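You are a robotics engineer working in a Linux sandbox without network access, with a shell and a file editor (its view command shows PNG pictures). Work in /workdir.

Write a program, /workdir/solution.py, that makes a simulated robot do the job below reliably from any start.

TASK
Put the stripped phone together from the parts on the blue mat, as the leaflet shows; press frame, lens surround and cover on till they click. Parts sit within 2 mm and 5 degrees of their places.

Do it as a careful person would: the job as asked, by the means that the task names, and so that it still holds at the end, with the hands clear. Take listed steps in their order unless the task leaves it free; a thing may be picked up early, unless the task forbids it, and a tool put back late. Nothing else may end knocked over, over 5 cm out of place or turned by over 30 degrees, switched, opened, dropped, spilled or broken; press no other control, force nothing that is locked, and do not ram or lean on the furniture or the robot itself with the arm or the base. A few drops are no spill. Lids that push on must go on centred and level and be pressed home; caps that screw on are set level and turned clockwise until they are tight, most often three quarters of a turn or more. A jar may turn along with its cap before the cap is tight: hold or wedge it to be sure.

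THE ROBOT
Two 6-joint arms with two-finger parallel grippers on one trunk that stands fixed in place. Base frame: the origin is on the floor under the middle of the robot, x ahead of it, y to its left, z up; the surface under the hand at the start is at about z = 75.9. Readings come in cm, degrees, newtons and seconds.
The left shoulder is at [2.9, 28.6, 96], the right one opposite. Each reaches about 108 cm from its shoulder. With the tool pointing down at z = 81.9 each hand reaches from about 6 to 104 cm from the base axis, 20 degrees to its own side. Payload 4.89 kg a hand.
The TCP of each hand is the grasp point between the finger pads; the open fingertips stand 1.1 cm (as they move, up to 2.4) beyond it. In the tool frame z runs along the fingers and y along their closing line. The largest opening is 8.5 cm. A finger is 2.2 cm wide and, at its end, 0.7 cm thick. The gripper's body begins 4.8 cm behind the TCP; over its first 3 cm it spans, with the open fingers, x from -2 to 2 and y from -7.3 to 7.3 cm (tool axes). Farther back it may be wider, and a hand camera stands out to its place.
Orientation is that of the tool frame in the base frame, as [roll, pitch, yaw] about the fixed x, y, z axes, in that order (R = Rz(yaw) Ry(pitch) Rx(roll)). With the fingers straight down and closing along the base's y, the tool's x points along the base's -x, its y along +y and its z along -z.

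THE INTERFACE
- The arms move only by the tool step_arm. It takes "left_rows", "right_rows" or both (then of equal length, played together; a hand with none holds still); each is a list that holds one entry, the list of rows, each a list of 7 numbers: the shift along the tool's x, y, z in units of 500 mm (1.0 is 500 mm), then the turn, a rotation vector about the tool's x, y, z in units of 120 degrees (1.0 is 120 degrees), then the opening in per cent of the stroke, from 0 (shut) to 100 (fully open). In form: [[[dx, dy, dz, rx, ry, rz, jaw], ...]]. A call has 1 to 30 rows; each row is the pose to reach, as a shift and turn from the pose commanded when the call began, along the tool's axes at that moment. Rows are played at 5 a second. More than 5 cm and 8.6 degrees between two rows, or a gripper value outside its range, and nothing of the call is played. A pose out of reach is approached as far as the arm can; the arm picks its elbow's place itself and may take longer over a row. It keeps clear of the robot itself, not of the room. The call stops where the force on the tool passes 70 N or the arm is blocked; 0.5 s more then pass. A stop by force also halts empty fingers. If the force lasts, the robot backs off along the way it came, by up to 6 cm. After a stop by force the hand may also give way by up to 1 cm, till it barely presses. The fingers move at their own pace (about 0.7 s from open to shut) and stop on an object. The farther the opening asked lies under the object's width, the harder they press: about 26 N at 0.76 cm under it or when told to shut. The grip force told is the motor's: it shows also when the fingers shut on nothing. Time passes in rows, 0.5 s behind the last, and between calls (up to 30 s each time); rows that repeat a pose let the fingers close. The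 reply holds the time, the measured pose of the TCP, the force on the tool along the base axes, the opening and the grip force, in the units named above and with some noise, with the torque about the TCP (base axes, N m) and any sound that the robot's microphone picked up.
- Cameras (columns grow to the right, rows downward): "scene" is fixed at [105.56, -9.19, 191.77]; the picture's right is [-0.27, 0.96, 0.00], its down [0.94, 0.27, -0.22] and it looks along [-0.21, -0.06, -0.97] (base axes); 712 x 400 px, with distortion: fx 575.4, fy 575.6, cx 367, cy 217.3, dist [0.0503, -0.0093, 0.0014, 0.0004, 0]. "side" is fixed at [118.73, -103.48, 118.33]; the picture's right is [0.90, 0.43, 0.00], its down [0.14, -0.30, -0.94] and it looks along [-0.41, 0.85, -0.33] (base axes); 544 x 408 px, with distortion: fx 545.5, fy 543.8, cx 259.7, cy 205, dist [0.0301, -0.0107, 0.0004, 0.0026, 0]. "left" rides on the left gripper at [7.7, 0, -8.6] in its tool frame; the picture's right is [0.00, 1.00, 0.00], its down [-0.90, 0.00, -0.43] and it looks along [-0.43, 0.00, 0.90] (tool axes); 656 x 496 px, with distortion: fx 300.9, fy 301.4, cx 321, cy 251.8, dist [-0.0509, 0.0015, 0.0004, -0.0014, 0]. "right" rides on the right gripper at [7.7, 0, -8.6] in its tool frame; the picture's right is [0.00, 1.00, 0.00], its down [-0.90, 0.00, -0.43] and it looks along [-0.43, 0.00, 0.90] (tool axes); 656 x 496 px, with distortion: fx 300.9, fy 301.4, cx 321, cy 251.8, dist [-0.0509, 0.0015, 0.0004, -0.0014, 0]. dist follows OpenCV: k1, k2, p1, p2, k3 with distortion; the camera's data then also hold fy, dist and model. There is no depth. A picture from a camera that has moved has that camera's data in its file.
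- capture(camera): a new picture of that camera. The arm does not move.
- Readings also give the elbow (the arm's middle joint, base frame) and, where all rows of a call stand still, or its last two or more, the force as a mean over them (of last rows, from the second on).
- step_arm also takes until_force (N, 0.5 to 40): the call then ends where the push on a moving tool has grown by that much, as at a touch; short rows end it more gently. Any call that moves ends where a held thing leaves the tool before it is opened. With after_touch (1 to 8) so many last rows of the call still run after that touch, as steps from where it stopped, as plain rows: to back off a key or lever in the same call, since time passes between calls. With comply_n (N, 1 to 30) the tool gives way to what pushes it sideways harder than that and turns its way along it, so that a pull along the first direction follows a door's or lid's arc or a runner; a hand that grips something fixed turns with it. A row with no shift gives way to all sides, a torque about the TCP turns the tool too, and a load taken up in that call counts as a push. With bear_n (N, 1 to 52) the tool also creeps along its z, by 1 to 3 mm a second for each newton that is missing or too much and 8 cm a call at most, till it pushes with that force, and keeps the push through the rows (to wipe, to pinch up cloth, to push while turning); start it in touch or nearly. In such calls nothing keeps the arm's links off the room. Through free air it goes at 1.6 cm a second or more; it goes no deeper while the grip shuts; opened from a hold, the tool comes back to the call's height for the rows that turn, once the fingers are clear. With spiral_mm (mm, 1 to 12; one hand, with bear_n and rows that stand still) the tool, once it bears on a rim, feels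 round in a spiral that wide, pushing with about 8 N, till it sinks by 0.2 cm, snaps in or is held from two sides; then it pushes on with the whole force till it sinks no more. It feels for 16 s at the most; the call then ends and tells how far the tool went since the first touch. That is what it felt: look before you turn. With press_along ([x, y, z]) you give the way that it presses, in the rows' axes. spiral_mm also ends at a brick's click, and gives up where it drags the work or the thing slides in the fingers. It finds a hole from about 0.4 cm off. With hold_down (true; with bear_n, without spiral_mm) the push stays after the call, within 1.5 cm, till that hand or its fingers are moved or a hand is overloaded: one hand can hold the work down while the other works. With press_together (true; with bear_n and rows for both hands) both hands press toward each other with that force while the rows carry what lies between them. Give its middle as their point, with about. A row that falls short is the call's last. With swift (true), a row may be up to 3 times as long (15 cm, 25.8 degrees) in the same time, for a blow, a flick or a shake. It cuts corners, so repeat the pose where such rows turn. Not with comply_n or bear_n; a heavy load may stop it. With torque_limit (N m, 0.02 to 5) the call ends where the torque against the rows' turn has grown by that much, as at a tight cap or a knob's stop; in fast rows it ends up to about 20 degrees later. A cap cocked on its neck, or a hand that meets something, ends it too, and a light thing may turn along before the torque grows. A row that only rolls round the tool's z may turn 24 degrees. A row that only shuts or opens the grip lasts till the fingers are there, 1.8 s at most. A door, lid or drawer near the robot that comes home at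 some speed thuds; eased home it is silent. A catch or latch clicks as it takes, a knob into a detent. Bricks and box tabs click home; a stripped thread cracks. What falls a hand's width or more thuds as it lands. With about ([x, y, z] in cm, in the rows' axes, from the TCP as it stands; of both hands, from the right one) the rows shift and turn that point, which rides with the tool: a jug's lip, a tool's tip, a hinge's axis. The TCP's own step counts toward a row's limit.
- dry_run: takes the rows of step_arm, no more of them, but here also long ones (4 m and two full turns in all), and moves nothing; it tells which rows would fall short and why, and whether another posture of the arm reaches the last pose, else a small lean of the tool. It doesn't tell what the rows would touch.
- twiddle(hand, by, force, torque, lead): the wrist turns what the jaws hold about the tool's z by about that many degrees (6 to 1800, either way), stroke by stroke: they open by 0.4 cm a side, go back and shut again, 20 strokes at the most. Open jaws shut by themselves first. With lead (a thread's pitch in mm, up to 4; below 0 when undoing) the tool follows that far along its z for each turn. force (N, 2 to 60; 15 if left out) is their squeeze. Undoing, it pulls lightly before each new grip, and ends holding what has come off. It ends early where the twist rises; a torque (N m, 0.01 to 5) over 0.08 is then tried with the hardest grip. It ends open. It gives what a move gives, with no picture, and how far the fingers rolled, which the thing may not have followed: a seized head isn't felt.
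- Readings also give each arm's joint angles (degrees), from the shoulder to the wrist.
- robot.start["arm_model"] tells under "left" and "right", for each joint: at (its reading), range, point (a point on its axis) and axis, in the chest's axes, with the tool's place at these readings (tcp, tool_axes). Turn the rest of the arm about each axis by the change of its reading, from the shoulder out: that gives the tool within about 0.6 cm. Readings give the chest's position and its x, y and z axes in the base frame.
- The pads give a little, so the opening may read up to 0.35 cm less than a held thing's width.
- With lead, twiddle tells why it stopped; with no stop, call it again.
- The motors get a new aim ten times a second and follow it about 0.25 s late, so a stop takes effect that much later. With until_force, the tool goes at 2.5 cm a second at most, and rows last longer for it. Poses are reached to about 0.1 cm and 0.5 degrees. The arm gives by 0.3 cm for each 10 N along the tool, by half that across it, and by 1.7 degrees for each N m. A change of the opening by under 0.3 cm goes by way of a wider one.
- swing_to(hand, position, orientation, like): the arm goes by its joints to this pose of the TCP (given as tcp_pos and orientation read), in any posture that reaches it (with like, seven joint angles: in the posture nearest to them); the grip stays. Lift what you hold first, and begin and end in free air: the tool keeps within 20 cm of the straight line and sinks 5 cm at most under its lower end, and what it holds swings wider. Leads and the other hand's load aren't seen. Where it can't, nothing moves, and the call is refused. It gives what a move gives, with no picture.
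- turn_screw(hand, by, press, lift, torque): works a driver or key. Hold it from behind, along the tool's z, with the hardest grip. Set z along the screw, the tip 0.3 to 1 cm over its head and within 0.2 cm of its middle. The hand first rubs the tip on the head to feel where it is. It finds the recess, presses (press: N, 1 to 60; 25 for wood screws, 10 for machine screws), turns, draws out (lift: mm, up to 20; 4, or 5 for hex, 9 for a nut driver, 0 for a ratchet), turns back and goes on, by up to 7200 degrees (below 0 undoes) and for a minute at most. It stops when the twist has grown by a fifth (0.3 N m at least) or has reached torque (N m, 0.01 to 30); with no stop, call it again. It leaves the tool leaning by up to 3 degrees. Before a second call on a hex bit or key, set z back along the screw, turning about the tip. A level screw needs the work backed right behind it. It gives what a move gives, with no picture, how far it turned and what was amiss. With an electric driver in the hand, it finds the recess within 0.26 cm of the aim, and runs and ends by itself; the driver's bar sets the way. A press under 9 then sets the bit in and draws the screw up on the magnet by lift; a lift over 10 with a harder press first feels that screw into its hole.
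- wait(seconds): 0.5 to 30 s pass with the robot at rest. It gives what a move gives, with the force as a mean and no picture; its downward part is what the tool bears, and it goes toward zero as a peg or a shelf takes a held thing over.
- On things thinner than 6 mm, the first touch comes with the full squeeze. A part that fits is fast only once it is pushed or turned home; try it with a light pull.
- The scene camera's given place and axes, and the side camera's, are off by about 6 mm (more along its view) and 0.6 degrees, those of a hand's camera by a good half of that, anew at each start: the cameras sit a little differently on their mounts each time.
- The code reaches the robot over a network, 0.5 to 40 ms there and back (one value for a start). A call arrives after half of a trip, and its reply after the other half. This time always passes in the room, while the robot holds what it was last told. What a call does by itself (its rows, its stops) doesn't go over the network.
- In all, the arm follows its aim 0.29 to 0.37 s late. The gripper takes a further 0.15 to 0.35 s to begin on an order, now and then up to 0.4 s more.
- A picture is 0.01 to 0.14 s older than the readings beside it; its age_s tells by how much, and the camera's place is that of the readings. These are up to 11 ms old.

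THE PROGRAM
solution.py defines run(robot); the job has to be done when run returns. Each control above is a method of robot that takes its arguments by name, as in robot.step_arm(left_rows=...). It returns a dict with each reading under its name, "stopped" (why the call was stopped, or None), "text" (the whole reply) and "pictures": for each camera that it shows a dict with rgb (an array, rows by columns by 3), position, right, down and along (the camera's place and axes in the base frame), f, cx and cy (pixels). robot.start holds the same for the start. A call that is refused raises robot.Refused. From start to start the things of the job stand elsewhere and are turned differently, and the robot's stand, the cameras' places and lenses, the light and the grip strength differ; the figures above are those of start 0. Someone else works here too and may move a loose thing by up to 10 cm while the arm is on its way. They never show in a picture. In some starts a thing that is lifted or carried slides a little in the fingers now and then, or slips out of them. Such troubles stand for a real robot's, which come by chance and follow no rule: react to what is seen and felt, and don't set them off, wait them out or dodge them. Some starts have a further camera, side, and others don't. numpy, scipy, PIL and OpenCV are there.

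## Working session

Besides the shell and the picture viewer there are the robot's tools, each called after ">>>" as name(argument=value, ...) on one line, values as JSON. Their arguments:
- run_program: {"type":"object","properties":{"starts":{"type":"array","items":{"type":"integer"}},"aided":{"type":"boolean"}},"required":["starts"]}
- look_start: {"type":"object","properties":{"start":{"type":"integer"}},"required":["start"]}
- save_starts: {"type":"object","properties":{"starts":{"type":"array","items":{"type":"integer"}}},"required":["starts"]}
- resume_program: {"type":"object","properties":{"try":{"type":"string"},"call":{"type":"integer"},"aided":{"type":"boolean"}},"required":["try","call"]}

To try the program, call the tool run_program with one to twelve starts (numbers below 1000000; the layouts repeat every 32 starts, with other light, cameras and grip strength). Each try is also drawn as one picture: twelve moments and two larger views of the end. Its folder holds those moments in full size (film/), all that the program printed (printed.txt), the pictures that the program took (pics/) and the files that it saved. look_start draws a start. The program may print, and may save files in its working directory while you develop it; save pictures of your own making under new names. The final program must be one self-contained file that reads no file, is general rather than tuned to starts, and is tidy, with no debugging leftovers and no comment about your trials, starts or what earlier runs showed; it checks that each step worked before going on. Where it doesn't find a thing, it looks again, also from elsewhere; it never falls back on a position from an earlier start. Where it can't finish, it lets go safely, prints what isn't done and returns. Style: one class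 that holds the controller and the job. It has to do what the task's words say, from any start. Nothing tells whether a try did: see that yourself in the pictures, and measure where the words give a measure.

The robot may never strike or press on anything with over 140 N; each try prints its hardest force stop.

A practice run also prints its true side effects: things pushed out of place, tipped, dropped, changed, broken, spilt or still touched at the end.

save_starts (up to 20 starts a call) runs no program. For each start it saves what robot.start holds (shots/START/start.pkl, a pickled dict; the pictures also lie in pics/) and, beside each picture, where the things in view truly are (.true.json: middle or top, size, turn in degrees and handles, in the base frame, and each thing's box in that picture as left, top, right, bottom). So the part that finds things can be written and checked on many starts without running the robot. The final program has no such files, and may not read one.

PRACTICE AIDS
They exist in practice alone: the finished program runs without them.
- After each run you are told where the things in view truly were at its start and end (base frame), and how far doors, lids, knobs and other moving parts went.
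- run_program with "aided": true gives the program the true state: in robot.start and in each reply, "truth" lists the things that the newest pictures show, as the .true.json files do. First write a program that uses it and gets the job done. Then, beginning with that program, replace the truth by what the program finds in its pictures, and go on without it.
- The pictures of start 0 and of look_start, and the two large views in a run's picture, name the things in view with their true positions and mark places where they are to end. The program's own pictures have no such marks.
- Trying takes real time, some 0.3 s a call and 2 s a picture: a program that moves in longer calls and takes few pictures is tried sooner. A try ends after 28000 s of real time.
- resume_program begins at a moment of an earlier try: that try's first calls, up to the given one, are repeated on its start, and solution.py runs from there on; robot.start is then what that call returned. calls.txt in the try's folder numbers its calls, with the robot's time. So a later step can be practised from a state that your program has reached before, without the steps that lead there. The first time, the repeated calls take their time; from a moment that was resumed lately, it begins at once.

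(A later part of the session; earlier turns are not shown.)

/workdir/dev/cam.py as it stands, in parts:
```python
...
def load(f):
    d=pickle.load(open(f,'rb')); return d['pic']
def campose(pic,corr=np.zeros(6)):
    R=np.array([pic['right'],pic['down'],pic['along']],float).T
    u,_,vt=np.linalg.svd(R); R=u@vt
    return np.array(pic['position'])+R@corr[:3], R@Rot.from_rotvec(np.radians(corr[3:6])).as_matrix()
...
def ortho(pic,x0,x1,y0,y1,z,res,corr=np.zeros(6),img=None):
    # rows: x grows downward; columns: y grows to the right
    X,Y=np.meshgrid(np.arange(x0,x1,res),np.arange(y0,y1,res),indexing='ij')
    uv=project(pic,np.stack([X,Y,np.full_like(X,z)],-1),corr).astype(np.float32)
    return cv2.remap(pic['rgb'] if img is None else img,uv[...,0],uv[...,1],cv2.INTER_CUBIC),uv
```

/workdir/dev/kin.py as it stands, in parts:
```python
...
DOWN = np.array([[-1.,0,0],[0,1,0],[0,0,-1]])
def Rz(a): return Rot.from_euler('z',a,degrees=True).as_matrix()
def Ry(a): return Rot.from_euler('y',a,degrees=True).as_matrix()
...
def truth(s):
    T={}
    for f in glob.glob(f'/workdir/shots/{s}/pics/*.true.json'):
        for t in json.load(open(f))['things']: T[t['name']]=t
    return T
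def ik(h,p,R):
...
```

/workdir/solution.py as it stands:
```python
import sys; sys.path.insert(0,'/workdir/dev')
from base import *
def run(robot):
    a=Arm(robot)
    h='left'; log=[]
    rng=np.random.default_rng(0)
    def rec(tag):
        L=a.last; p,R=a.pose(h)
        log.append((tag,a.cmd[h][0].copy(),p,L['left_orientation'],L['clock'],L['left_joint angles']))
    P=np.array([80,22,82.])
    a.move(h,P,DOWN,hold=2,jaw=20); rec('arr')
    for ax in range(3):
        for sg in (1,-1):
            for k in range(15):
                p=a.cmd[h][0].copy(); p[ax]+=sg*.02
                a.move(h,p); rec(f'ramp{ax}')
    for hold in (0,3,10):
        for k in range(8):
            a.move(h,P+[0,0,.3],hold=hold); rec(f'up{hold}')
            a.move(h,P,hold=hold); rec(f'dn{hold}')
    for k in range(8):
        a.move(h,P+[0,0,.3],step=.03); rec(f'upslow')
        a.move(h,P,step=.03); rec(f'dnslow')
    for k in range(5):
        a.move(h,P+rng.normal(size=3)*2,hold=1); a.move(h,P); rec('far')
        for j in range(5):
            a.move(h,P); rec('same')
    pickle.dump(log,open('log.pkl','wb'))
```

View /workdir/pics/a.png

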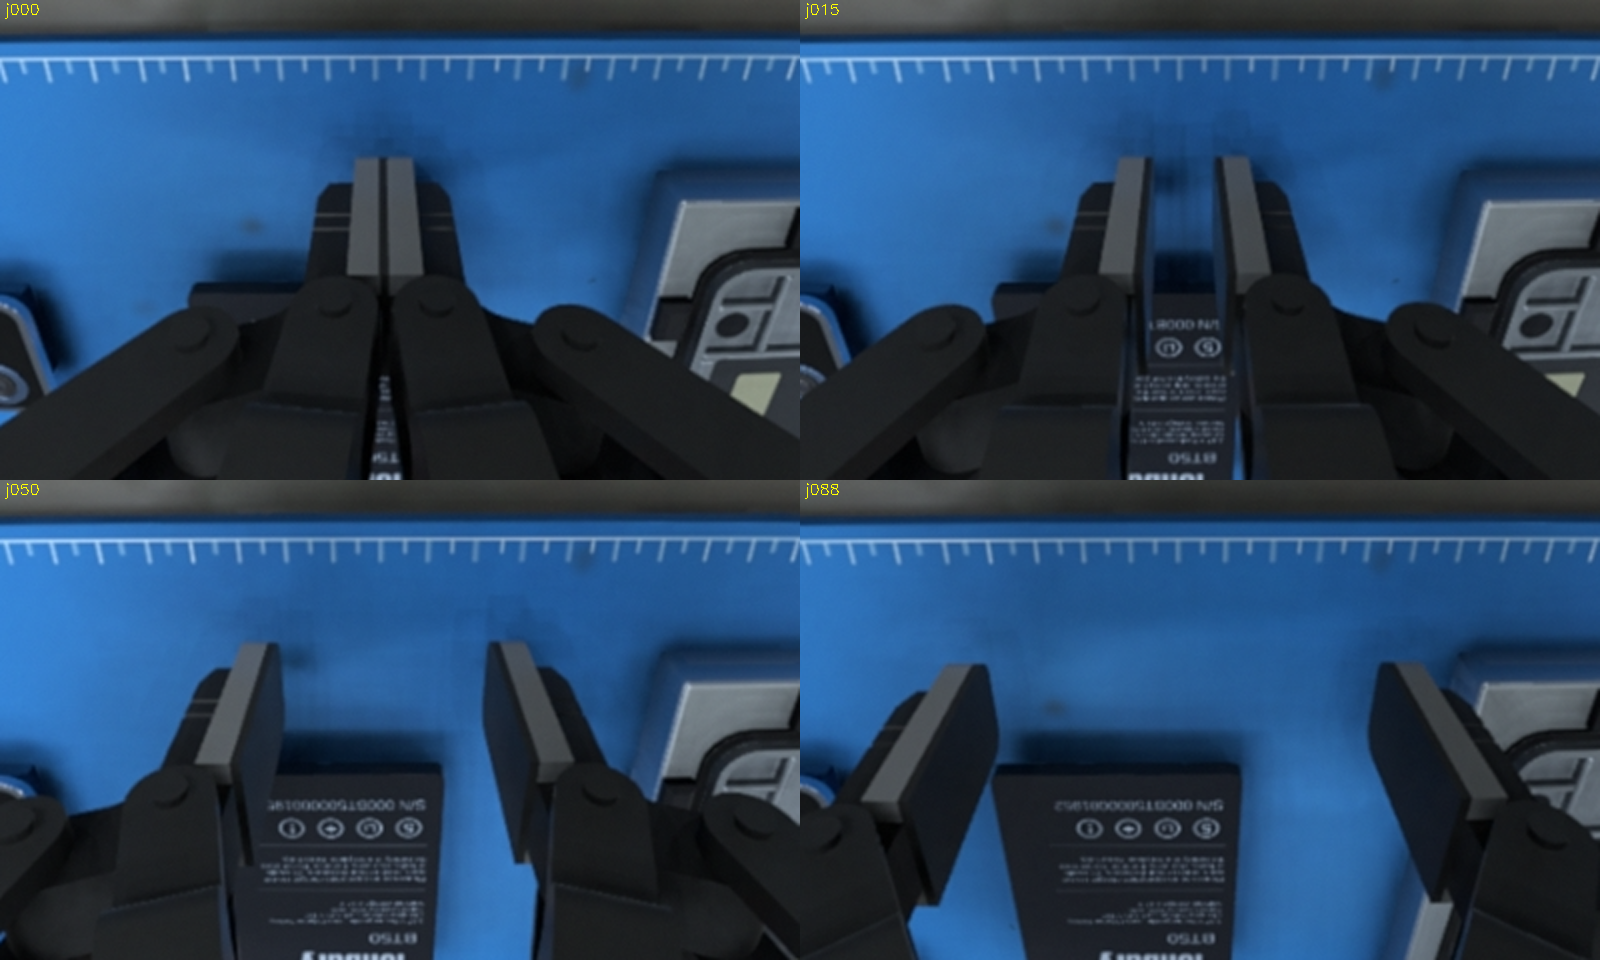

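```bash
cd /workdir; cat > /tmp/m3.py <<'EOF'
import sys; sys.path.insert(0,'/workdir/dev')
from measure import *
m=np.array([72.8,23.91])
def prof(k,axis,a,b,t0,t1,z,org=m):
    p=pics[k]
    if axis==0: o,_=ortho(p,org[0]+a,org[0]+b,org[1]+t0,org[1]+t1,z,.005,corr); v=o.mean((1,2))
    else: o,_=ortho(p,org[0]+t0,org[0]+t1,org[1]+a,org[1]+b,z,.005,corr); v=o.mean((0,2))
    s=a+.005*np.arange(len(v)); g=cv2.GaussianBlur(np.gradient(v)[:,None],(1,0),0,sigmaY=2)[:,0] if 0 else np.convolve(np.gradient(v),np.ones(5)/5,'same')
    pk=[i for i in range(3,len(g)-3) if abs(g[i])>.9 and abs(g[i])==abs(g[max(0,i-5):i+6]).max()]
    c=campose(p,corr)[0]-[*org,z]
    print(f'v{k} cam {c[axis]:.1f} h {c[2]:.1f}:',' '.join(f"{s[i]:.3f}{'+' if g[i]>0 else '-'}{abs(g[i]):.0f}" for i in pk))
print('y across bottom pockets, floor level')
for k in (9,28,38): prof(k,1,-4,4,-5.65,-5.55,78.12)
print('x across socket pocket')
for k in (8,9,28,27,38): prof(k,0,-8.4,-4.9,-1,.5,78.12)
print('x across motor pocket')
for k in (8,9,28,27): prof(k,0,-7.2,-4.9,-2.25,-2.1,78.12)
print('y across battery')
for k in (10,27,38): prof(k,1,-4,4,-4.9,-4.6,78.12) if k!=10 else prof(k,1,-4,4,-4.7,-4.5,78.12)
print('x across board')
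for k in (10,11,26,27,39): prof(k,0,3.1,8.4,1.1,1.4,78.12)
print('y across board')
for k in (11,26,39): prof(k,1,-4,4,3.9,4.2,78.12)
b=m+[7.8,-13]
print('board windows x, top level')
for k in (12,13,25,41): prof(k,0,-2.2,2.2,1.7,2.3,77.52,b)
print('board windows y')
for k in (12,25,41): prof(k,1,.8,3.2,-1.1,-.6,77.52,b); prof(k,1,.8,3.2,.6,1.1,77.52,b)
b=m+[0,12.8]
print('frame window')
for k in (7,30,35): prof(k,0,3.3,8.4,1.5,2.5,77.92,b); prof(k,1,.5,4.1,6.3,7,77.92,b)
b=m+[1.8,24.3]
print('cover window')
for k in (3,31,34): prof(k,0,3.3,8.4,1.5,2.5,77.41,b); prof(k,1,.3,4.1,5.3,6.3,77.41,b)
EOF
python3 /tmp/m3.py
```

```text
y across bottom pockets, floor level
v9 cam 0.2 h 10.6: -3.790+3 -3.715-10 -3.640+9 -3.450-12 -3.370+8 -3.240+1 -2.065-6 -2.010+3 -1.930-4 -1.825+7 -1.655+1 1.075-4 1.145+3 1.225-3 1.300+3 3.395-3 3.480+3 3.685-5 3.760+4 3.845-1
v28 cam -5.1 h 10.7: -3.860+4 -3.780-11 -3.510+8 -2.015-6 -1.935+4 -1.885+5 -1.820-4 -1.755+5 1.075-4 1.210+4 1.330-2 1.405+1 3.370-2 3.420-3 3.585+4 3.815-2
v38 cam 5.2 h 10.8: -2.745+1 -2.695+1 -2.170+1 -2.065-2 -2.010-2 -1.865+5 0.975-4 1.105-2 1.150-3 1.260+5 1.425+1 3.310-1 3.545-10 3.735-1 3.800+3 3.880-4
x across socket pocket
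v8 cam -12.5 h 10.5: -8.315-1 -7.825+3 -5.350-3 -5.205+5 -5.080-3 -4.990+1
v9 cam -7.4 h 10.6: -8.240+11 -8.165-11 -7.990+9 -7.785-6 -7.585+1 -5.385-6 -5.285+6 -5.210-7 -5.135+5 -4.945-5
v28 cam -5.8 h 10.7: -8.205+2 -8.020+5 -7.825-3 -7.745+3 -5.385-3 -5.310+3 -5.240-4 -5.165+4 -4.935-5
v27 cam 0.1 h 10.7: -8.315-1 -8.215+6 -7.990-5 -7.800+3 -5.525-2 -5.395-3 -5.215+4 -4.960-4
v38 cam -0.0 h 10.8: -8.310-1 -8.200+10 -7.965-9 -7.780+3 -5.510-3 -5.385-5 -5.200+4 -4.950-4
x across motor pocket
v8 cam -12.5 h 10.5: -6.885-3 -6.785+5 -6.655-4 -5.360-3 -5.215+4 -5.090-2 -5.000+1
v9 cam -7.4 h 10.6: -7.045-1 -6.915-5 -6.855+5 -6.780-6 -6.715+8 -5.385-8 -5.290+9 -5.210-9 -5.135+8 -4.950-7
v28 cam -5.8 h 10.7: -6.940-4 -6.880+4 -6.800-5 -6.720+4 -6.595+1 -5.390-4 -5.310+5 -5.240-5 -5.165+6 -4.935-5
v27 cam 0.1 h 10.7: -7.095-1 -7.040+2 -6.970-4 -6.875-2 -6.745+5 -5.530-2 -5.470+2 -5.400-5 -5.315-2 -5.215+5 -5.075+1 -4.965-5
y across battery
v10 cam 0.1 h 10.6: -3.705-14 -3.640+11 -3.445-10 -3.365+8 -3.115-8 -3.035-4 -2.970+7 -2.855+1 -2.775-7 2.810+6 3.020-8 3.085+3 3.150+5 3.405-8 3.480+9 3.680-9 3.750+13
v27 cam -5.0 h 10.7: -3.785-11 -3.520+10 -3.435-1 -3.320-6 -3.255+6 -3.000-6 -2.930+4 -2.790-5 2.775+1 2.815+1 2.990-1 3.150+2 3.205+2 3.300-1 3.625+2
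v38 cam 5.2 h 10.8: -3.805-2 -3.605-3 -3.520+2 -3.240-4 -3.180-3 -3.015+3 -2.965+2 -2.800-3 2.790+6 2.945-5 3.020+6 3.255-6 3.335+7 3.535-8 3.805+9 3.945+1
x across board
v10 cam -2.2 h 10.6: 3.250+3 3.510-3 3.655+4 3.750-4 3.825+1 7.820-2 8.015+2 8.065+2 8.255-3
v11 cam 2.7 h 10.6: 3.250+6 3.510-4 3.580+6 3.650-7 3.725+7 7.810-3 7.915+2 8.175-4 8.295+1
v26 cam 5.9 h 10.6: 3.240+3 3.420-2 3.495+2 3.565-3 3.690+3 7.765-2 7.835+2 8.020-4 8.130+1 8.205-2
v27 cam 0.1 h 10.7: 3.225+4 3.480-3 3.575+3 3.675-2 3.755+2 7.775-3 7.950+3 8.185-5 8.190-5 8.285+1
v39 cam 6.0 h 10.9: 3.260+4 3.450-2 3.580-2 3.715+2 7.780-3 7.850+3 8.045-5 8.225-1
y across board
v11 cam 0.2 h 10.6: -3.745-13 -3.675+9 -3.475-10 -3.395+7 -3.215+1 3.370-5 3.445+5 3.655-5 3.725+6
v26 cam -5.1 h 10.6: -3.765-10 -3.500+6 -3.290+1 3.400-2 3.575+3 3.615+3 3.810+1
v39 cam 5.3 h 10.9: -3.800-1 -3.550-5 -3.375+3 3.545-5 3.815+7 3.960+1
board windows x, top level
v12 cam -5.1 h 11.2: -1.885-1 -1.515+1 -0.340-2 0.150+1 1.330-2 1.665+1 1.925+1 1.970+1
v13 cam -10.0 h 11.3: -1.920-1 -1.485+1 -1.445+1 -0.430-2 -0.180+1 0.190+2 1.240-1 1.320-1 1.380-2 1.670+1 1.940+2 2.005+1
v25 cam -0.0 h 11.3: -1.880-1 -0.225-1 0.135+1 1.460-3 1.565+2 1.995+1
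v41 cam -10.4 h 11.4: -2.030+2 -1.905-3 -1.820+2 -1.460+2 -0.430-3 -0.170+2 0.200+2 1.205-1 1.390-3 1.695+2 1.970+2
board windows y
v12 cam 0.1 h 11.2: 1.030-1 1.375+1 2.605-2 3.015+1
v12 cam 0.1 h 11.2: 1.030-1 1.280+1 2.700-2 3.020+1
v25 cam -5.1 h 11.3: 0.895+1 0.970-3 1.380+2 2.455-2 2.495-2 3.040+1
v25 cam -5.1 h 11.3: 0.950-2 1.275+2 2.560-2 2.600-2 2.765+1
v41 cam 5.8 h 11.4: 1.330-2 1.430+3 2.635-2 3.020+2
v41 cam 5.8 h 11.4: 0.980-1 1.225-2 1.345+3 2.715-2 3.020+2
frame window
v7 cam 2.7 h 10.9: 3.585+5 4.005-4 5.060+3 5.800-3 7.470+3 8.035-3
v7 cam 0.0 h 10.9: 0.930-6 3.085+4 3.645-4
v30 cam 6.1 h 10.9: 3.600+3 4.015-3 5.265+3 6.005-2 7.485+5 8.045-5
v30 cam -5.1 h 10.9: 0.905-6 3.075+4 3.625-3
v35 cam 5.9 h 10.9: 3.595+2 4.020-2 5.240+2 5.980-2 7.475+6 8.000-2 8.190-3
v35 cam 5.4 h 10.9: 0.925-5 3.105+5 3.635-1 3.805-4
cover window
v3 cam 0.9 h 11.4: 3.775-3 7.760+2
v3 cam 0.0 h 11.4: 0.650-3 3.335+1 3.710-2
v31 cam 5.2 h 11.3: 3.775-3 7.720+2 8.125-1
v31 cam -5.0 h 11.3: 0.660-1 3.225-2 3.320+2
v34 cam 5.0 h 11.6: 3.775-3 7.735+3 8.115-4
v34 cam 5.6 h 11.6: 0.700-4 3.350+3 3.740-2
```

```bash
cd /workdir; cat > /tmp/s2.py <<'EOF'
import sys; sys.path.insert(0,'/workdir/dev')
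from kin import *
from cam import *
np.set_printoptions(suppress=True,precision=3)
for s in range(0,32,4):
    d=pickle.load(open(f'/workdir/shots/{s}/start.pkl','rb')); p=d['pictures']['left']
    R=Rot.from_euler('xyz',d['left_orientation'],degrees=True).as_matrix()
    m=d['arm_model']['left']; P=np.array(m['point'])
    print(s,R.T@(p['position']-d['left_tcp_pos']),R.T@p['along'],p['f'],p['cx'],p['cy'],p['dist'][0],p['rgb'].shape,P[0],np.linalg.norm(np.diff(np.vstack([P[[0,1,3,4,5,6]],m['tcp']]),axis=0),axis=1))
c=np.array([91.3,-21.9,77.4])
for skew in (0,-5,-10,-15,-20,-30):
    out=[]
    for lean in (45,50,55,60,65,70):
        R=Rz(skew)@Ry(-lean)@DOWN
        tip=c-R@[1.1,0,2.4]
        sl,caps=ik('left',tip,R); out.append('%.1f'%sl+('' if caps is None else '(%.1f)'%min(min(a[2],b[2])-r for a,b,r in caps[1:-1])))
    print(skew,out)
EOF
python3 /tmp/s2.py
```

```text
0 [ 7.68  0.04 -8.59] [-0.43  -0.     0.903] 300.9 321.0 251.8 -0.0509 (496, 656, 3) [ 6. 42.  0.] [13.803 44.472 39.2   12.704 14.138 14.2  ]
4 [ 7.63  0.   -8.57] [-0.431 -0.     0.903] 300.9 321.0 251.8 -0.0509 (496, 656, 3) [ 6. 42.  0.] [13.797 44.476 39.196 12.706 14.137 14.21 ]
8 [ 7.68 -0.01 -8.56] [-0.43   0.     0.903] 300.9 321.0 251.8 -0.0509 (496, 656, 3) [ 6. 42.  0.] [13.796 44.471 39.2   12.694 14.135 14.21 ]
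12 [ 7.72 -0.01 -8.57] [-0.429 -0.     0.903] 300.9 321.0 251.8 -0.0509 (496, 656, 3) [ 6. 42.  0.] [13.801 44.474 39.199 12.701 14.143 14.21 ]
16 [ 7.64  0.05 -8.57] [-0.431  0.001  0.902] 300.9 321.0 251.8 -0.0509 (496, 656, 3) [ 6. 42.  0.] [13.798 44.471 39.199 12.698 14.146 14.2  ]
20 [ 7.72  0.05 -8.57] [-0.431  0.     0.902] 300.9 321.0 251.8 -0.0509 (496, 656, 3) [ 6. 42.  0.] [13.803 44.475 39.205 12.699 14.146 14.2  ]
24 [ 7.7   0.04 -8.58] [-0.431 -0.     0.903] 300.9 321.0 251.8 -0.0509 (496, 656, 3) [ 6. 42.  0.] [13.801 44.472 39.197 12.701 14.142 14.2  ]
28 [ 7.75  0.03 -8.56] [-0.431 -0.001  0.902] 300.9 321.0 251.8 -0.0509 (496, 656, 3) [ 6. 42.  0.] [13.799 44.473 39.201 12.702 14.136 14.2  ]
0 ['-2.5', '-2.1', '-1.9', '-2.0', '-2.4', '-3.1']
-5 ['-1.7', '-1.2', '-0.9', '-0.9', '-1.3', '-1.9']
-10 ['-1.0', '-0.4', '-0.1', '-0.0', '-0.3', '-0.8']
-15 ['-0.4', '0.3(80.4)', '0.7(80.0)', '0.8(78.2)', '0.6(75.7)', '0.2(73.2)']
-20 ['0.2(80.7)', '0.9(80.4)', '1.3(80.0)', '1.5(78.1)', '1.4(75.6)', '1.0(73.1)']
-30 ['0.9(80.7)', '1.6(80.4)', '2.2(80.0)', '2.4(78.0)', '2.3(75.6)', '2.0(73.1)']
```

```bash
cd /workdir; cat > /tmp/s3.py <<'EOF'
import sys; sys.path.insert(0,'/workdir/dev')
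from cam import *
np.set_printoptions(suppress=True,precision=3)
for run,h in (('runs/005_start5/v*.pkl','left'),('runs/004_start0/leaf*.pkl','right'),('runs/006_start5/j*.pkl','left')):
    A=[]
    for f in sorted(glob.glob(run)):
        d=pickle.load(open(f,'rb')); L=d['last']
        R=Rot.from_euler('xyz',L[h+'_orientation'],degrees=True).as_matrix(); c,Rc=campose(d['pic'])
        M=R.T@Rc; M0=np.array([[0,1,0],[-.903,0,-.4297],[-.4297,0,.903]]).T
        A.append([*(R.T@(c-L[h+'_tcp_pos'])),*np.degrees(Rot.from_matrix(M@M0.T).as_rotvec())])
    A=np.array(A); print(A.mean(0),A.std(0))
    if len(A)>30: print(A[:21].mean(0),A[21:33].mean(0),A[33:42].mean(0),A[42:47].mean(0),sep='\n')
EOF
python3 /tmp/s3.py
```

```text
[ 7.698 -0.032 -8.568  0.031 -0.073  0.012] [0.041 0.034 0.018 0.055 0.042 0.033]
[ 7.701 -0.055 -8.568  0.06  -0.099  0.032]
[ 7.739  0.016 -8.559  0.05  -0.014  0.02 ]
[ 7.623 -0.022 -8.576 -0.075 -0.055 -0.029]
[ 7.718 -0.046 -8.579  0.06  -0.109 -0.016]
[ 7.671 -0.017 -8.603 -0.003 -0.01  -0.014] [0.012 0.013 0.018 0.015 0.009 0.009]
[ 7.699 -0.053 -8.579  0.062 -0.107  0.039] [0.006 0.01  0.01  0.003 0.014 0.008]
```

```bash
cd /workdir
cat > dev/job.py <<'EOF'
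"""Rebuilds the stripped phone on the blue mat with the left arm and its camera.

Lengths are in cm, angles in degrees, poses are 4 x 4 matrices in the base frame. In the frame of a
part, x points to the top end of the phone, y to its left, and the origin is the middle of its underside.
"""
from collections import namedtuple

import cv2
import numpy as np
from scipy.spatial.transform import Rotation

# A rounded rectangle at height z on a part: a flat "mark", the rim of a "hole" or the outline of a "body".
Shape = namedtuple("Shape", "kind x y half_x half_y radius z colour")
# base: the part that carries it; seat: its place there; rim: how high above the seat its pocket begins;
# bite: how far down its sides the fingertips reach; turns: how many ways round it looks the same;
# presses: the spots (x, y, z) where it is pushed home; clicks: whether it snaps in.
Part = namedtuple("Part", "name shapes base seat rim bite turns presses clicks",
                  defaults=(None, None, 0.3, 0.12, 1, (), False))
View = namedtuple("View", "rgb lens camera tool opening")

BLUE, SHADE, BLACK, DARK = (52, 122, 192), (30, 80, 140), (35, 36, 42), (62, 65, 74)
GREY, SILVER, GOLD, CREAM = (140, 148, 158), (195, 203, 210), (205, 180, 105), (190, 198, 165)

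CHASSIS = Part("chassis", (
    Shape("mark", 0, 0, 7.96, 3.56, 0.8, 0.3, GREY),
    Shape("mark", -0.85, 0, 4.1, 2.8, 0.2, 0, DARK),
    Shape("mark", -0.85, -1.5, 3.52, 0.565, 0.15, 0, CREAM),
    Shape("mark", -0.85, 1.5, 3.52, 0.565, 0.15, 0, CREAM),
    Shape("mark", 5.7, -0.8, 1.3, 1.7, 0.2, 0, (200, 130, 70)),
    Shape("mark", 4.86, 2.0, 0.4, 0.4, 0.4, 0, BLACK),
    Shape("mark", 6.61, 2.0, 0.5, 0.5, 0.5, 0, BLACK),
    Shape("mark", -6.05, -2.69, 0.4, 0.4, 0.4, 0, DARK),
    Shape("mark", -6.5, 2.3, 0.8, 0.8, 0.2, 0, (85, 88, 98))))
BOARD = Part("logic board", (
    Shape("body", 0, 0, 2.0, 3.335, 0.6, 0.2, (35, 85, 130)),
    Shape("mark", 0, 2.0, 1.9, 1.01, 0.3, 0.22, BLACK),
    Shape("hole", -0.87, 2.0, 0.64, 0.64, 0.03, 0.22, SHADE),
    Shape("hole", 0.88, 2.0, 0.745, 0.745, 0.03, 0.22, SHADE),
    Shape("mark", 0.54, -2.05, 0.95, 0.845, 0.03, 0.29, SILVER),
    Shape("mark", 0.09, -0.15, 1.3, 0.845, 0.03, 0.29, SILVER),
    Shape("mark", -1.57, -1.9, 0.2, 0.69, 0.03, 0.29, CREAM)),
    CHASSIS, (5.745, 0, 0), bite=0.11, presses=((0, -0.15, 0.29),))
SMALL_CAMERA = Part("small camera", (
    Shape("body", 0, 0, 0.595, 0.595, 0.1, 0.32, BLACK),),
    BOARD, (-0.87, 2.0, 0), rim=0.21, turns=4, presses=((0, 0, 0.35),))
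LARGE_CAMERA = Part("large camera", (
    Shape("body", 0, 0, 0.705, 0.705, 0.12, 0.34, (115, 125, 130)),
    Shape("mark", 0, 0, 0.555, 0.555, 0.555, 0.365, BLACK)),
    BOARD, (0.88, 2.0, 0), rim=0.21, turns=4, presses=((0, 0, 0.37),))
SOCKET = Part("socket board", (
    Shape("body", 0, 0, 1.145, 1.41, 0.15, 0.2, (45, 110, 70)),
    Shape("mark", -0.79, 0.4, 0.34, 0.41, 0.03, 0.355, SILVER),
    Shape("mark", 0.8, -0.1, 0.195, 0.9, 0.03, 0.33, SILVER),
    Shape("mark", -0.71, -0.8, 0.19, 0.19, 0.03, 0.32, GOLD)),
    CHASSIS, (-6.6, -0.375, 0), bite=0.11, presses=((0, 0, 0.36),))
MOTOR = Part("vibration motor", (
    Shape("body", 0, 0, 0.62, 0.62, 0.2, 0.37, GOLD),),
    CHASSIS, (-6.05, -2.69, 0), bite=0.15, turns=4, presses=((0, 0, 0.39),))
SPEAKER = Part("loudspeaker", (
    Shape("body", 0, 0, 1.145, 1.02, 0.1, 0.37, DARK),
    Shape("mark", 0.3, 0, 0.605, 0.75, 0.03, 0.39, SILVER)),
    CHASSIS, (-6.6, 2.32, 0), bite=0.15, presses=((0, 0, 0.39),))
BATTERY = Part("battery", (
    Shape("body", 0, 0, 4.28, 2.935, 0.2, 0.39, (48, 50, 58)),
    Shape("mark", 3.98, 0, 0.3, 2.92, 0.03, 0.395, (215, 185, 55))),
    CHASSIS, (-0.85, 0, 0), bite=0.18, presses=((0, 0, 0.39),))
FRAME = Part("inner frame", (
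    Shape("body", 0, 0, 8.2, 3.8, 1.0, 0.62, (55, 75, 115)),
    Shape("mark", 0, 0, 8.03, 3.63, 0.85, 0.625, (115, 155, 210)),
    Shape("hole", -1.0, 0, 4.595, 3.63, 0.03, 0.625, SHADE),
    Shape("hole", 5.745, 2.0, 1.735, 1.085, 0.05, 0.625, SHADE),
    Shape("mark", 5.2, -1.0, 0.8, 1.3, 0.2, 0.635, DARK),
    Shape("mark", -7.0, -1.98, 0.355, 0.61, 0.05, 0.635, (185, 205, 230))),
    CHASSIS, (0, 0, -0.1), rim=0.4, bite=0.3, presses=((5.2, -0.5, 0.63), (-6.7, 0, 0.63)), clicks=True)
SURROUND = Part("lens surround", (
    Shape("body", 0, 0, 1.95, 1.3, 0.6, 0.38, (105, 115, 135)),
    Shape("mark", 0, 0, 1.75, 1.1, 0.45, 0.4, (25, 26, 30)),
    Shape("mark", 0.84, 0, 0.735, 0.735, 0.735, 0.435, (95, 125, 170)),
    Shape("mark", 0.84, 0, 0.5, 0.5, 0.5, 0.435, DARK),
    Shape("mark", -0.105, -0.645, 0.17, 0.17, 0.17, 0.4, SILVER)),
    FRAME, (5.745, 2.0, 0.52), rim=0.1, bite=0.15, presses=((0, 0, 0.44),), clicks=True)
COVER = Part("cover", (
    Shape("body", 0, 0, 8.12, 3.72, 1.0, 0.11, (40, 135, 125)),
    Shape("hole", 5.75, 2.0, 1.99, 1.335, 0.6, 0.11, SHADE)),
    FRAME, (0, 0, 0.62), rim=0.0, bite=0.13, presses=((0, 0, 0.11), (5.5, -1.5, 0.11), (-6, 0, 0.11)), clicks=True)
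LEAFLET = (BOARD, SMALL_CAMERA, LARGE_CAMERA, SOCKET, MOTOR, SPEAKER, BATTERY, FRAME, SURROUND, COVER)

# Heights against the floor of the chassis: the mat, and the pads on it that hold the parts.
MAT_LEVEL, PAD_LEVEL = -1.62, -0.82
MAT_HALF = np.array([12.5, 30.0])
STROKE = 8.5
FINGER_HALF, FINGER_THICK = 1.1, 0.75
SQUEEZE = 0.8
STIFFNESS = 22.0
DOWN = np.diag([-1.0, 1.0, -1.0, 1.0])
LEVEL = (1.0, 1.0, 1e-3, 1e-3, 1e-3, 10.0)
FREE = (1.0, 1.0, 1.0, 10.0, 10.0, 10.0)


class PhoneRebuild:
    """The arm's controller, the vision and the job."""

    def __init__(self, robot):
        self.robot = robot
        self.reading = robot.start
        self.bias = np.zeros(3)
        self.bias_samples = []
        self.aim = self.tool()
        self.opening = STROKE
        self.mount = self.shift(7.68, 0, -8.58) @ self.turn(y=-25.47) @ self.turn(z=90)
        self.mount_fix = np.eye(4)
        self.table = robot.start["chest position"][2] - 20.0
        self.poses = {}
        self.done = []
        self.mat = None
        self.clicks = 0

    # ---- geometry

    @staticmethod
    def shift(x=0.0, y=0.0, z=0.0):
        pose = np.eye(4)
        pose[:3, 3] = x, y, z
        return pose

    @staticmethod
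    def turn(x=0.0, y=0.0, z=0.0):
        pose = np.eye(4)
        pose[:3, :3] = Rotation.from_rotvec([x, y, z], degrees=True).as_matrix()
        return pose

    @classmethod
    def motion(cls, step):
        return cls.shift(*step[:3]) @ cls.turn(*step[3:])

    @staticmethod
    def offset(pose, goal):
        """Shift and rotation vector from pose to goal, along the axes of pose."""
        change = np.linalg.inv(pose) @ goal
        return np.r_[change[:3, 3], Rotation.from_matrix(change[:3, :3]).as_rotvec(degrees=True)]

    @staticmethod
    def apply(pose, points):
        return np.asarray(points, float) @ pose[:3, :3].T + pose[:3, 3]

    @staticmethod
    def yaw(pose):
        return np.degrees(np.arctan2(pose[1, 0] - pose[0, 1], pose[0, 0] + pose[1, 1]))

    @staticmethod
    def tilt(pose):
        return np.degrees(np.arccos(min(1.0, abs(pose[2, 2]))))

    @classmethod
    def levelled(cls, pose, z=None):
        return cls.shift(pose[0, 3], pose[1, 3], pose[2, 3] if z is None else z) @ cls.turn(z=cls.yaw(pose))

    @staticmethod
    def fingertip(opening):
        """How far the fingertips stand beyond the TCP."""
        return float(np.interp(opening, (0, 1.25, 2.5, 3.4, 4.25, 5.1, 5.95, 6.7, 7.5, 8.5),
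                               (2.37, 2.43, 2.40, 2.33, 2.21, 2.07, 1.90, 1.70, 1.45, 1.08)))

    # ---- the arm

    def tool(self):
        pose = self.shift(*(np.array(self.reading["left_tcp_pos"]) + self.bias))
        pose[:3, :3] = Rotation.from_euler("xyz", self.reading["left_orientation"], degrees=True).as_matrix()
        return pose

    def width(self):
        return self.reading["left_grip_width"]

    def push(self):
        """The upward force on the tool."""
        return self.reading.get("left_mean force", self.reading["left_force"])[2]

    def slack(self, pose):
        """How much farther the arm could stretch at this pose of the tool; below 0 it is out of reach."""
        model = self.robot.start["arm_model"]["left"]
        points, axes = np.array(model["point"]), np.array(model["axis"])
        aside = abs((points[5] - points[0]) @ axes[1])
        links = sum(np.linalg.norm(np.cross(points[b] - points[a], axes[1])) for a, b in ((1, 3), (3, 4)))
        wrist_link = abs((points[6] - points[5]) @ axes[5])
        hand = abs((np.array(model["tcp"]) - points[5]) @ axes[6])
        wrist = self.apply(pose, (0, 0, -hand)) - points[0] - self.robot.start["chest position"]
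        heading = np.arctan2(wrist[1], wrist[0]) + np.arcsin(min(1.0, aside / np.hypot(*wrist[:2])))
        ahead = np.array([np.cos(heading), np.sin(heading), 0.0])
        link = np.cross((ahead[1], -ahead[0], 0.0), pose[:3, 2])
        wrist -= wrist_link * link / np.linalg.norm(link)
        return links - np.hypot(wrist @ ahead, wrist[2])

    def twist(self, pose):
        """The turn of the tool about its axis, counted within the range of the last joint, and its lean."""
        twist = (self.yaw(pose @ DOWN) + 205) % 360 - 205
        return twist, Rotation.from_matrix((pose @ DOWN @ self.turn(z=-twist))[:3, :3]).as_rotvec(degrees=True)

    def line(self, start, goal, step):
        (twist0, lean0), (twist1, lean1) = self.twist(start), self.twist(goal)
        travel = goal[:3, 3] - start[:3, 3]
        angle = abs(twist1 - twist0) + np.linalg.norm(lean1 - lean0)
        count = max(1, int(np.ceil(max(np.linalg.norm(travel) / step, angle / 7.5))))
        return [self.shift(*(start[:3, 3] + share * travel)) @ self.turn(*(lean0 + share * (lean1 - lean0)))
                @ self.turn(z=twist0 + share * (twist1 - twist0)) @ DOWN
                for share in np.arange(1, count + 1) / count]

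    def go(self, *goals, opening=None, step=2.0, rest=1):
        """Moves through the goals in straight lines. Tells whether the arm got through unhindered."""
        if opening is not None:
            self.opening = float(np.clip(opening, 0, STROKE))
        path = [self.aim]
        for goal in goals:
            path += self.line(path[-1], goal, step)
        path = path[1:] + [path[-1]] * rest
        for first in range(0, len(path), 30):
            chunk = path[first:first + 30]
            rows = [[*(self.offset(self.aim, pose) / (50, 50, 50, 120, 120, 120)).tolist(),
                     100 * self.opening / STROKE] for pose in chunk]
            self.reading = self.robot.step_arm(left_rows=[rows])
            self.clicks += self.reading["text"].lower().count("click")
            self.aim = chunk[-1]
            if self.reading["stopped"] or "out of reach" in self.reading["text"]:
                self.aim = self.tool()
                return False
        return True

    def grip(self, opening):
        return self.go(opening=opening, rest=5)

    def travel(self, goal, opening=None):
        """Goes to the goal with the fingertips above everything on the mat."""
        safe = self.mat[2, 3] + 4.4
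        rise, over = (self.shift(z=max(0.0, safe - pose[2, 3])) @ pose for pose in (self.aim, goal))
        if opening is not None and rise[2, 3] > self.aim[2, 3] + 0.1 and not self.go(rise, rest=0):
            return False
        return self.go(rise, over, goal, opening=opening)

    def settle(self, goal, across, along, tries=12):
        """The joints stick and slip, so the goal is approached anew till the reading is near enough."""
        trim = np.zeros(3)
        for attempt in range(tries):
            error = goal[:3, 3] - self.tool()[:3, 3]
            ease = 1 + max(0, attempt - 5) / 4
            if np.abs(error[:2]).max() < across * ease and abs(error[2]) < along * ease:
                return True
            trim += 0.4 * error if attempt else 0
            target = self.shift(*trim) @ goal
            self.go(self.shift(z=0.2) @ target, target, step=0.3)
        return False

    def feel(self, force, depth):
        """Goes down till the tool bears the force, by depth at the most. Gives the fingertips' height."""
        lowest = self.tool()[2, 3] - depth
        for _ in range(40):
            if self.push() > 0.8 * force or self.tool()[2, 3] < lowest:
                break
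            step = 0.15 if self.push() < 1.2 else min(0.5, (force - self.push()) / STIFFNESS + 0.03)
            if not self.go(self.shift(z=-step) @ self.aim, step=0.15, rest=3):
                break
        return self.tool()[2, 3] - self.fingertip(self.width())

    # ---- pictures

    def view_of(self, picture, on_hand):
        camera = self.shift(*picture["position"])
        left, _, right = np.linalg.svd(np.column_stack([picture[axis] for axis in ("right", "down", "along")]))
        camera[:3, :3] = left @ right
        lens = (picture["f"], picture.get("fy", picture["f"]), picture["cx"], picture["cy"],
                *picture.get("dist", np.zeros(5)))
        tool = camera @ np.linalg.inv(self.mount) if on_hand else None
        return View(np.asarray(picture["rgb"], np.float32), lens, camera, tool, self.width())

    def look(self):
        view = self.view_of(self.robot.capture(camera="left")["pictures"]["left"], True)
        self.bias_samples.append(view.tool[:3, 3] - self.reading["left_tcp_pos"])
        bias = np.median(self.bias_samples[-7:], axis=0)
        self.aim = self.shift(*(bias - self.bias)) @ self.aim
        self.bias = bias
        return view

    def eye(self, view):
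        return view.camera if view.tool is None else view.camera @ self.mount_fix

    def project(self, view, points, eye=None):
        eye = self.eye(view) if eye is None else eye
        local = (points - eye[:3, 3]) @ eye[:3, :3]
        depth = np.maximum(local[..., 2], 1e-3)
        x, y = np.clip(local[..., 0] / depth, -2, 2), np.clip(local[..., 1] / depth, -2, 2)
        fx, fy, cx, cy, k1, k2, p1, p2, k3 = view.lens
        r2 = x * x + y * y
        gain = 1 + r2 * (k1 + r2 * (k2 + r2 * k3))
        return np.stack([fx * (x * gain + 2 * p1 * x * y + p2 * (r2 + 2 * x * x)) + cx,
                         fy * (y * gain + p1 * (r2 + 2 * y * y) + 2 * p2 * x * y) + cy], axis=-1)

    def visible(self, view, points):
        """Which points lie in the picture and not behind the gripper."""
        pixels = self.project(view, points)
        seen = ((pixels > 4) & (pixels < np.array(view.rgb.shape[1::-1]) - 5)).all(axis=-1)
        if view.tool is None:
            return seen
        to_tool = np.linalg.inv(view.tool)
        eye = self.apply(to_tool, self.eye(view)[:3, 3])
        ray = self.apply(to_tool, points) - eye
        for plane in (FINGER_HALF, 0.0, -FINGER_HALF):
            share = (plane - eye[0]) / np.minimum(ray[..., 0], -1e-6)
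            aside = np.abs(eye[1] + share * ray[..., 1]) - view.opening / 2
            height = self.fingertip(view.opening) - eye[2] - share * ray[..., 2]
            outside = FINGER_THICK + 0.1 + np.interp(height, (0.7, 0.9, 2.5, 3.5), (0, 0.8, 1.2, 6))
            finger = (height > -0.08) & (aside > -0.06) & (aside < outside)
            seen &= ~((share < 1.02) & (finger | (height > 4.4)))
        return seen

    # ---- finding parts

    @staticmethod
    def outline(part):
        """Points along the edges of a part: place, outward normal, and index of the shape."""
        spacing = np.clip(part.shapes[0].half_x / 14, 0.06, 0.2)
        rows = []
        for index, shape in enumerate(part.shapes):
            half = np.array([shape.half_x, shape.half_y])
            if shape.radius >= half.max():
                normals = [(np.cos(angle), np.sin(angle)) for angle in np.arange(20) * np.pi / 10]
                spots = [half * normal for normal in normals]
            else:
                spots, normals = [], []
                for normal in np.array([(1, 0), (0, 1), (-1, 0), (0, -1)]):
                    side = np.abs(normal[::-1])
                    length = half @ side - max(shape.radius, 0.08)
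                    for along in np.linspace(-length, length, max(2, int(2 * length / spacing))):
                        spots.append(half * normal + along * side)
                        normals.append(normal)
            rows += [(shape.x + x, shape.y + y, shape.z, *normal, 0, index) for (x, y), normal in zip(spots, normals)]
        rows = np.array(rows)
        return rows[:, :3], rows[:, 3:6], rows[:, 6].astype(int)

    def contour(self, part, pose, view):
        """The edge points of a part that this view shows: a body's near sides show their lower edge."""
        points, normals, index = self.outline(part)
        sight = self.apply(np.linalg.inv(pose), self.eye(view)[:3, 3]) - points
        facing = (sight * normals).sum(axis=1) / np.abs(sight[:, 2])
        kind = np.array([shape.kind for shape in part.shapes])[index]
        keep = ~((kind == "hole") & (facing < -0.15))
        if part.name not in self.done:
            points[(kind == "body") & (facing > 0), 2] = 0
        else:
            keep &= ~((kind == "body") & (facing > 0.15))
        for other in LEAFLET:
            if other.name in self.done and self.covers(other, part):
                place, body = self.seat_in(other, part), other.shapes[0]
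                keep &= (np.abs(points[:, :2] - place[:2]) > (body.half_x + 0.1, body.half_y + 0.1)).any(axis=1)
        keep &= self.visible(view, self.apply(pose, points))
        return points[keep], normals[keep]

    @staticmethod
    def covers(other, part):
        return other.base is part or (other.base.base is part and part is not None)

    @staticmethod
    def seat_in(other, part):
        return np.add(other.seat, 0 if other.base is part else other.base.seat)

    def edges(self, view, pose, points, normals, reach):
        """Searches the picture across each edge point. Gives pixel, direction and whether an edge is there."""
        pixels = self.project(view, self.apply(pose, points))
        along = self.project(view, self.apply(pose, points + 0.01 * np.cross((0, 0, 1), normals))) - pixels
        along /= np.linalg.norm(along, axis=1, keepdims=True) + 1e-9
        across = along[:, ::-1] * (1, -1)
        steps = np.arange(-reach - 1, reach + 1.01, 0.25)
        grid = (pixels[:, None, None] + steps[:, None, None] * across[:, None, None]
                + np.array([-1.0, 0, 1])[:, None] * along[:, None, None]).astype(np.float32)
        samples = cv2.remap(view.rgb, grid.reshape(len(pixels), -1, 2), None, cv2.INTER_CUBIC)
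        profile = samples.reshape(len(pixels), len(steps), 3, 3).mean(axis=2)
        slope = np.linalg.norm(profile[:, 6:] - profile[:, :-6], axis=2)
        before, here, after, steps = slope[:, :-2], slope[:, 1:-1], slope[:, 2:], steps[4:-4]
        worth = np.sqrt(here) * np.exp(-0.5 * (steps / reach) ** 2) * ((here >= before) & (here > after))
        pick = np.arange(len(pixels)), worth.argmax(axis=1)
        bend = np.minimum(before[pick] - 2 * here[pick] + after[pick], -1e-6)
        distance = steps[pick[1]] + 0.125 * (before[pick] - after[pick]) / bend
        found = (worth[pick] > 0) & (here[pick] > 7)
        return pixels + np.where(found, distance, 0)[:, None] * across, across, found

    def misfit(self, sightings, pose, mount_fix):
        return np.concatenate([
            ((self.project(view, self.apply(pose, points), view.camera if view.tool is None else view.camera @ mount_fix)
              - pixels) * across).sum(axis=1) for view, points, pixels, across in sightings])

    def fit(self, part, pose, views, spread, reaches=(4, 2.5, 1.5, 1.5), calibrate=False):
        """Fits a part's pose (and the camera's mount) to the edges. Gives it and the share of edges met."""
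        prior = np.r_[spread, (0.5, 0.5, 0.5, 0.5, 0.5, 0.5) if calibrate else ()]
        state, start, start_fix, share = np.zeros(len(prior)), pose, self.mount_fix, 0.0

        def unpack(values):
            return start @ self.motion(values[:6]), start_fix @ self.motion(values[6:]) if calibrate else start_fix

        for reach in reaches:
            sightings, total = [], 0
            for view in views:
                points, normals = self.contour(part, pose, view)
                if len(points):
                    pixels, across, found = self.edges(view, pose, points, normals, reach)
                    sightings.append((view, points[found], pixels[found], across[found]))
                    total += len(points)
            if sum(len(sighting[1]) for sighting in sightings) < 10:
                return pose, 0.0
            for _ in range(4):
                error = self.misfit(sightings, *unpack(state))
                slopes = np.column_stack([(self.misfit(sightings, *unpack(state + 1e-3 * unit)) - error) / 1e-3
                                          for unit in np.eye(len(state))])
                weight = 1 / (1 + (error / (0.25 * reach)) ** 2) ** 2
                state -= np.linalg.solve((slopes.T * weight) @ slopes + np.diag(prior ** -2.0),
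                                         (slopes.T * weight) @ error + state / prior ** 2)
            pose, self.mount_fix = unpack(state)
            share = (np.abs(self.misfit(sightings, pose, self.mount_fix)) < 0.7).sum() / total
        return pose, share

    def drawing(self, part, yaw, scale):
        """A part from above: its colours, its mask, and the two channels of its edges' doubled directions."""
        body = part.shapes[0]
        size = int(np.hypot(body.half_x, body.half_y) / scale) + 2
        spin = self.turn(z=yaw)
        spots = (np.moveaxis(np.mgrid[-size:size + 1, -size:size + 1], 0, -1) * scale) @ spin[:2, :2]
        colours, mask = np.zeros((*spots.shape[:2], 3), np.float32), np.zeros(spots.shape[:2], np.float32)
        for shape in part.shapes:
            beyond = np.abs(spots - (shape.x, shape.y)) - (shape.half_x, shape.half_y) + shape.radius
            outside = np.linalg.norm(np.maximum(beyond, 0), axis=-1) + np.minimum(beyond.max(axis=-1), 0) - shape.radius
            cover = np.clip(0.5 - outside / scale, 0, 1).astype(np.float32)
            colours += cover[..., None] * (np.float32(shape.colour) - colours)
            if shape is body:
                mask = np.float32(outside < -scale)
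            elif shape.kind == "hole":
                mask *= 1 - cover
        points, normals, _ = self.outline(part)
        cells = np.rint(self.apply(spin, points)[:, :2] / scale).astype(int) + size
        doubled = 2 * (np.arctan2(normals[:, 1], normals[:, 0]) + np.radians(yaw))
        edges = np.zeros((*mask.shape, 2), np.float32)
        np.add.at(edges, tuple(cells.T), np.column_stack([np.cos(doubled), np.sin(doubled)]) / len(points))
        return colours, mask / mask.sum(), edges

    def search(self, part, view, centre, reach, yaws=None):
        """Looks for a part that lies level within reach of the centre. Gives the best (score, pose) pairs."""
        body = part.shapes[0]
        radius = np.hypot(body.half_x, body.half_y)
        scale = max(np.clip(radius / 22, 0.07, 0.25), np.linalg.norm(self.eye(view)[:3, 3] - centre) / view.lens[0] / 1.3)
        half = np.ceil((np.broadcast_to(reach, 2) + radius) / scale).astype(int) + 2
        cells = np.moveaxis(np.mgrid[-half[0]:half[0] + 1, -half[1]:half[1] + 1], 0, -1) * scale
        ground = np.dstack([cells + centre[:2], np.full(cells.shape[:2], centre[2] + body.z)])
        blur = 0.4 * scale * view.lens[0] / np.linalg.norm(self.eye(view)[:3, 3] - centre)
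        image = cv2.remap(cv2.GaussianBlur(view.rgb, (0, 0), blur), self.project(view, ground).astype(np.float32),
                          None, cv2.INTER_LINEAR) * self.exposure(view)
        seen = np.float32(self.visible(view, ground))
        dx, dy = (cv2.Sobel(image, cv2.CV_32F, *order) / 8 for order in ((0, 1), (1, 0)))
        xx, yy, xy = ((a * b).sum(axis=2) for a, b in ((dx, dx), (dy, dy), (dx, dy)))
        directions = np.dstack([xx - yy, 2 * xy]) * (seen / (xx + yy + 150))[..., None]
        image *= seen[..., None]
        squares = np.dstack([-2 * image, (image ** 2).sum(axis=2), seen])
        if yaws is None:
            yaws = np.arange(0, 360 / part.turns, np.clip(np.degrees(2 * scale / radius), 4, 10))
        best, best_yaw = np.full(seen.shape, -1.0, np.float32), np.zeros(seen.shape)
        for yaw in yaws:
            colours, mask, edges = self.drawing(part, yaw, scale)
            weights = np.dstack([colours, np.ones_like(mask), (colours ** 2).sum(axis=2)]) * mask[..., None]
            shown = self.correlate(seen[..., None], mask[..., None])
            distance = np.maximum(self.correlate(squares, weights), 0) / np.maximum(shown, 0.05)
            score = self.correlate(directions, edges) / np.maximum(shown, 0.7) / (1 + distance / 110 ** 2)
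            score[shown < 0.4] = -1
            best_yaw[score > best] = yaw
            best = np.maximum(best, score)
        best[(np.abs(cells) > reach).any(axis=2)] = -1
        found = []
        for _ in range(3):
            cell = np.unravel_index(best.argmax(), best.shape)
            if best[cell] > 0.12:
                found.append((float(best[cell]),
                              self.shift(*(centre[:2] + cells[cell]), centre[2]) @ self.turn(z=best_yaw[cell])))
            best[np.linalg.norm(cells - cells[cell], axis=2) < body.half_y] = -1
        return found

    @staticmethod
    def correlate(image, kernel):
        return sum(cv2.filter2D(np.ascontiguousarray(image[..., channel]), -1, np.ascontiguousarray(kernel[..., channel]),
                                borderType=cv2.BORDER_CONSTANT) for channel in range(image.shape[2]))

    @staticmethod
    def exposure(view):
        """The gain that gives the mat its usual brightness."""
        red, green, blue = view.rgb[::4, ::4].reshape(-1, 3).T
        mat = (blue > 1.25 * green) & (green > 1.5 * red) & (blue > 70)
        if mat.sum() < 100:
            return 1.0
        return float(np.clip((BLUE[1] + BLUE[2]) / np.percentile((green + blue)[mat], 60), 0.6, 1.8))
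EOF
cat > /tmp/t1.py <<'EOF'
import sys,time,pickle,types; sys.path.insert(0,'/workdir/dev')
from job import *
from kin import truth
np.set_printoptions(suppress=True,precision=2)
for s in range(32):
    st=pickle.load(open(f'/workdir/shots/{s}/start.pkl','rb')); J=PhoneRebuild(types.SimpleNamespace(start=st))
    T=truth(s); c=np.array(T['inner frame']['centre'][:2])-[0,12.8]
    out=[]
    for cam in ('scene','left'):
        v=J.view_of(st['pictures'][cam],cam=='left'); t=time.time()
        f=J.search(CHASSIS,v,np.array([75,10,78.1]),(30,45))
        out.append(cam+' '+' '.join(f'{sc:.2f}' for sc,p in f)+(f' {f[0][1][:2,3]-c} {J.yaw(f[0][1]):.0f}' if f else '')+f' {time.time()-t:.1f}s')
    print(s,*out,sep=' | ')
EOF
python3 /tmp/t1.py
```

```text
Still running in the background as job /tmp/bash_jobs.1000/ff9442456a8d (pid 1813).
```

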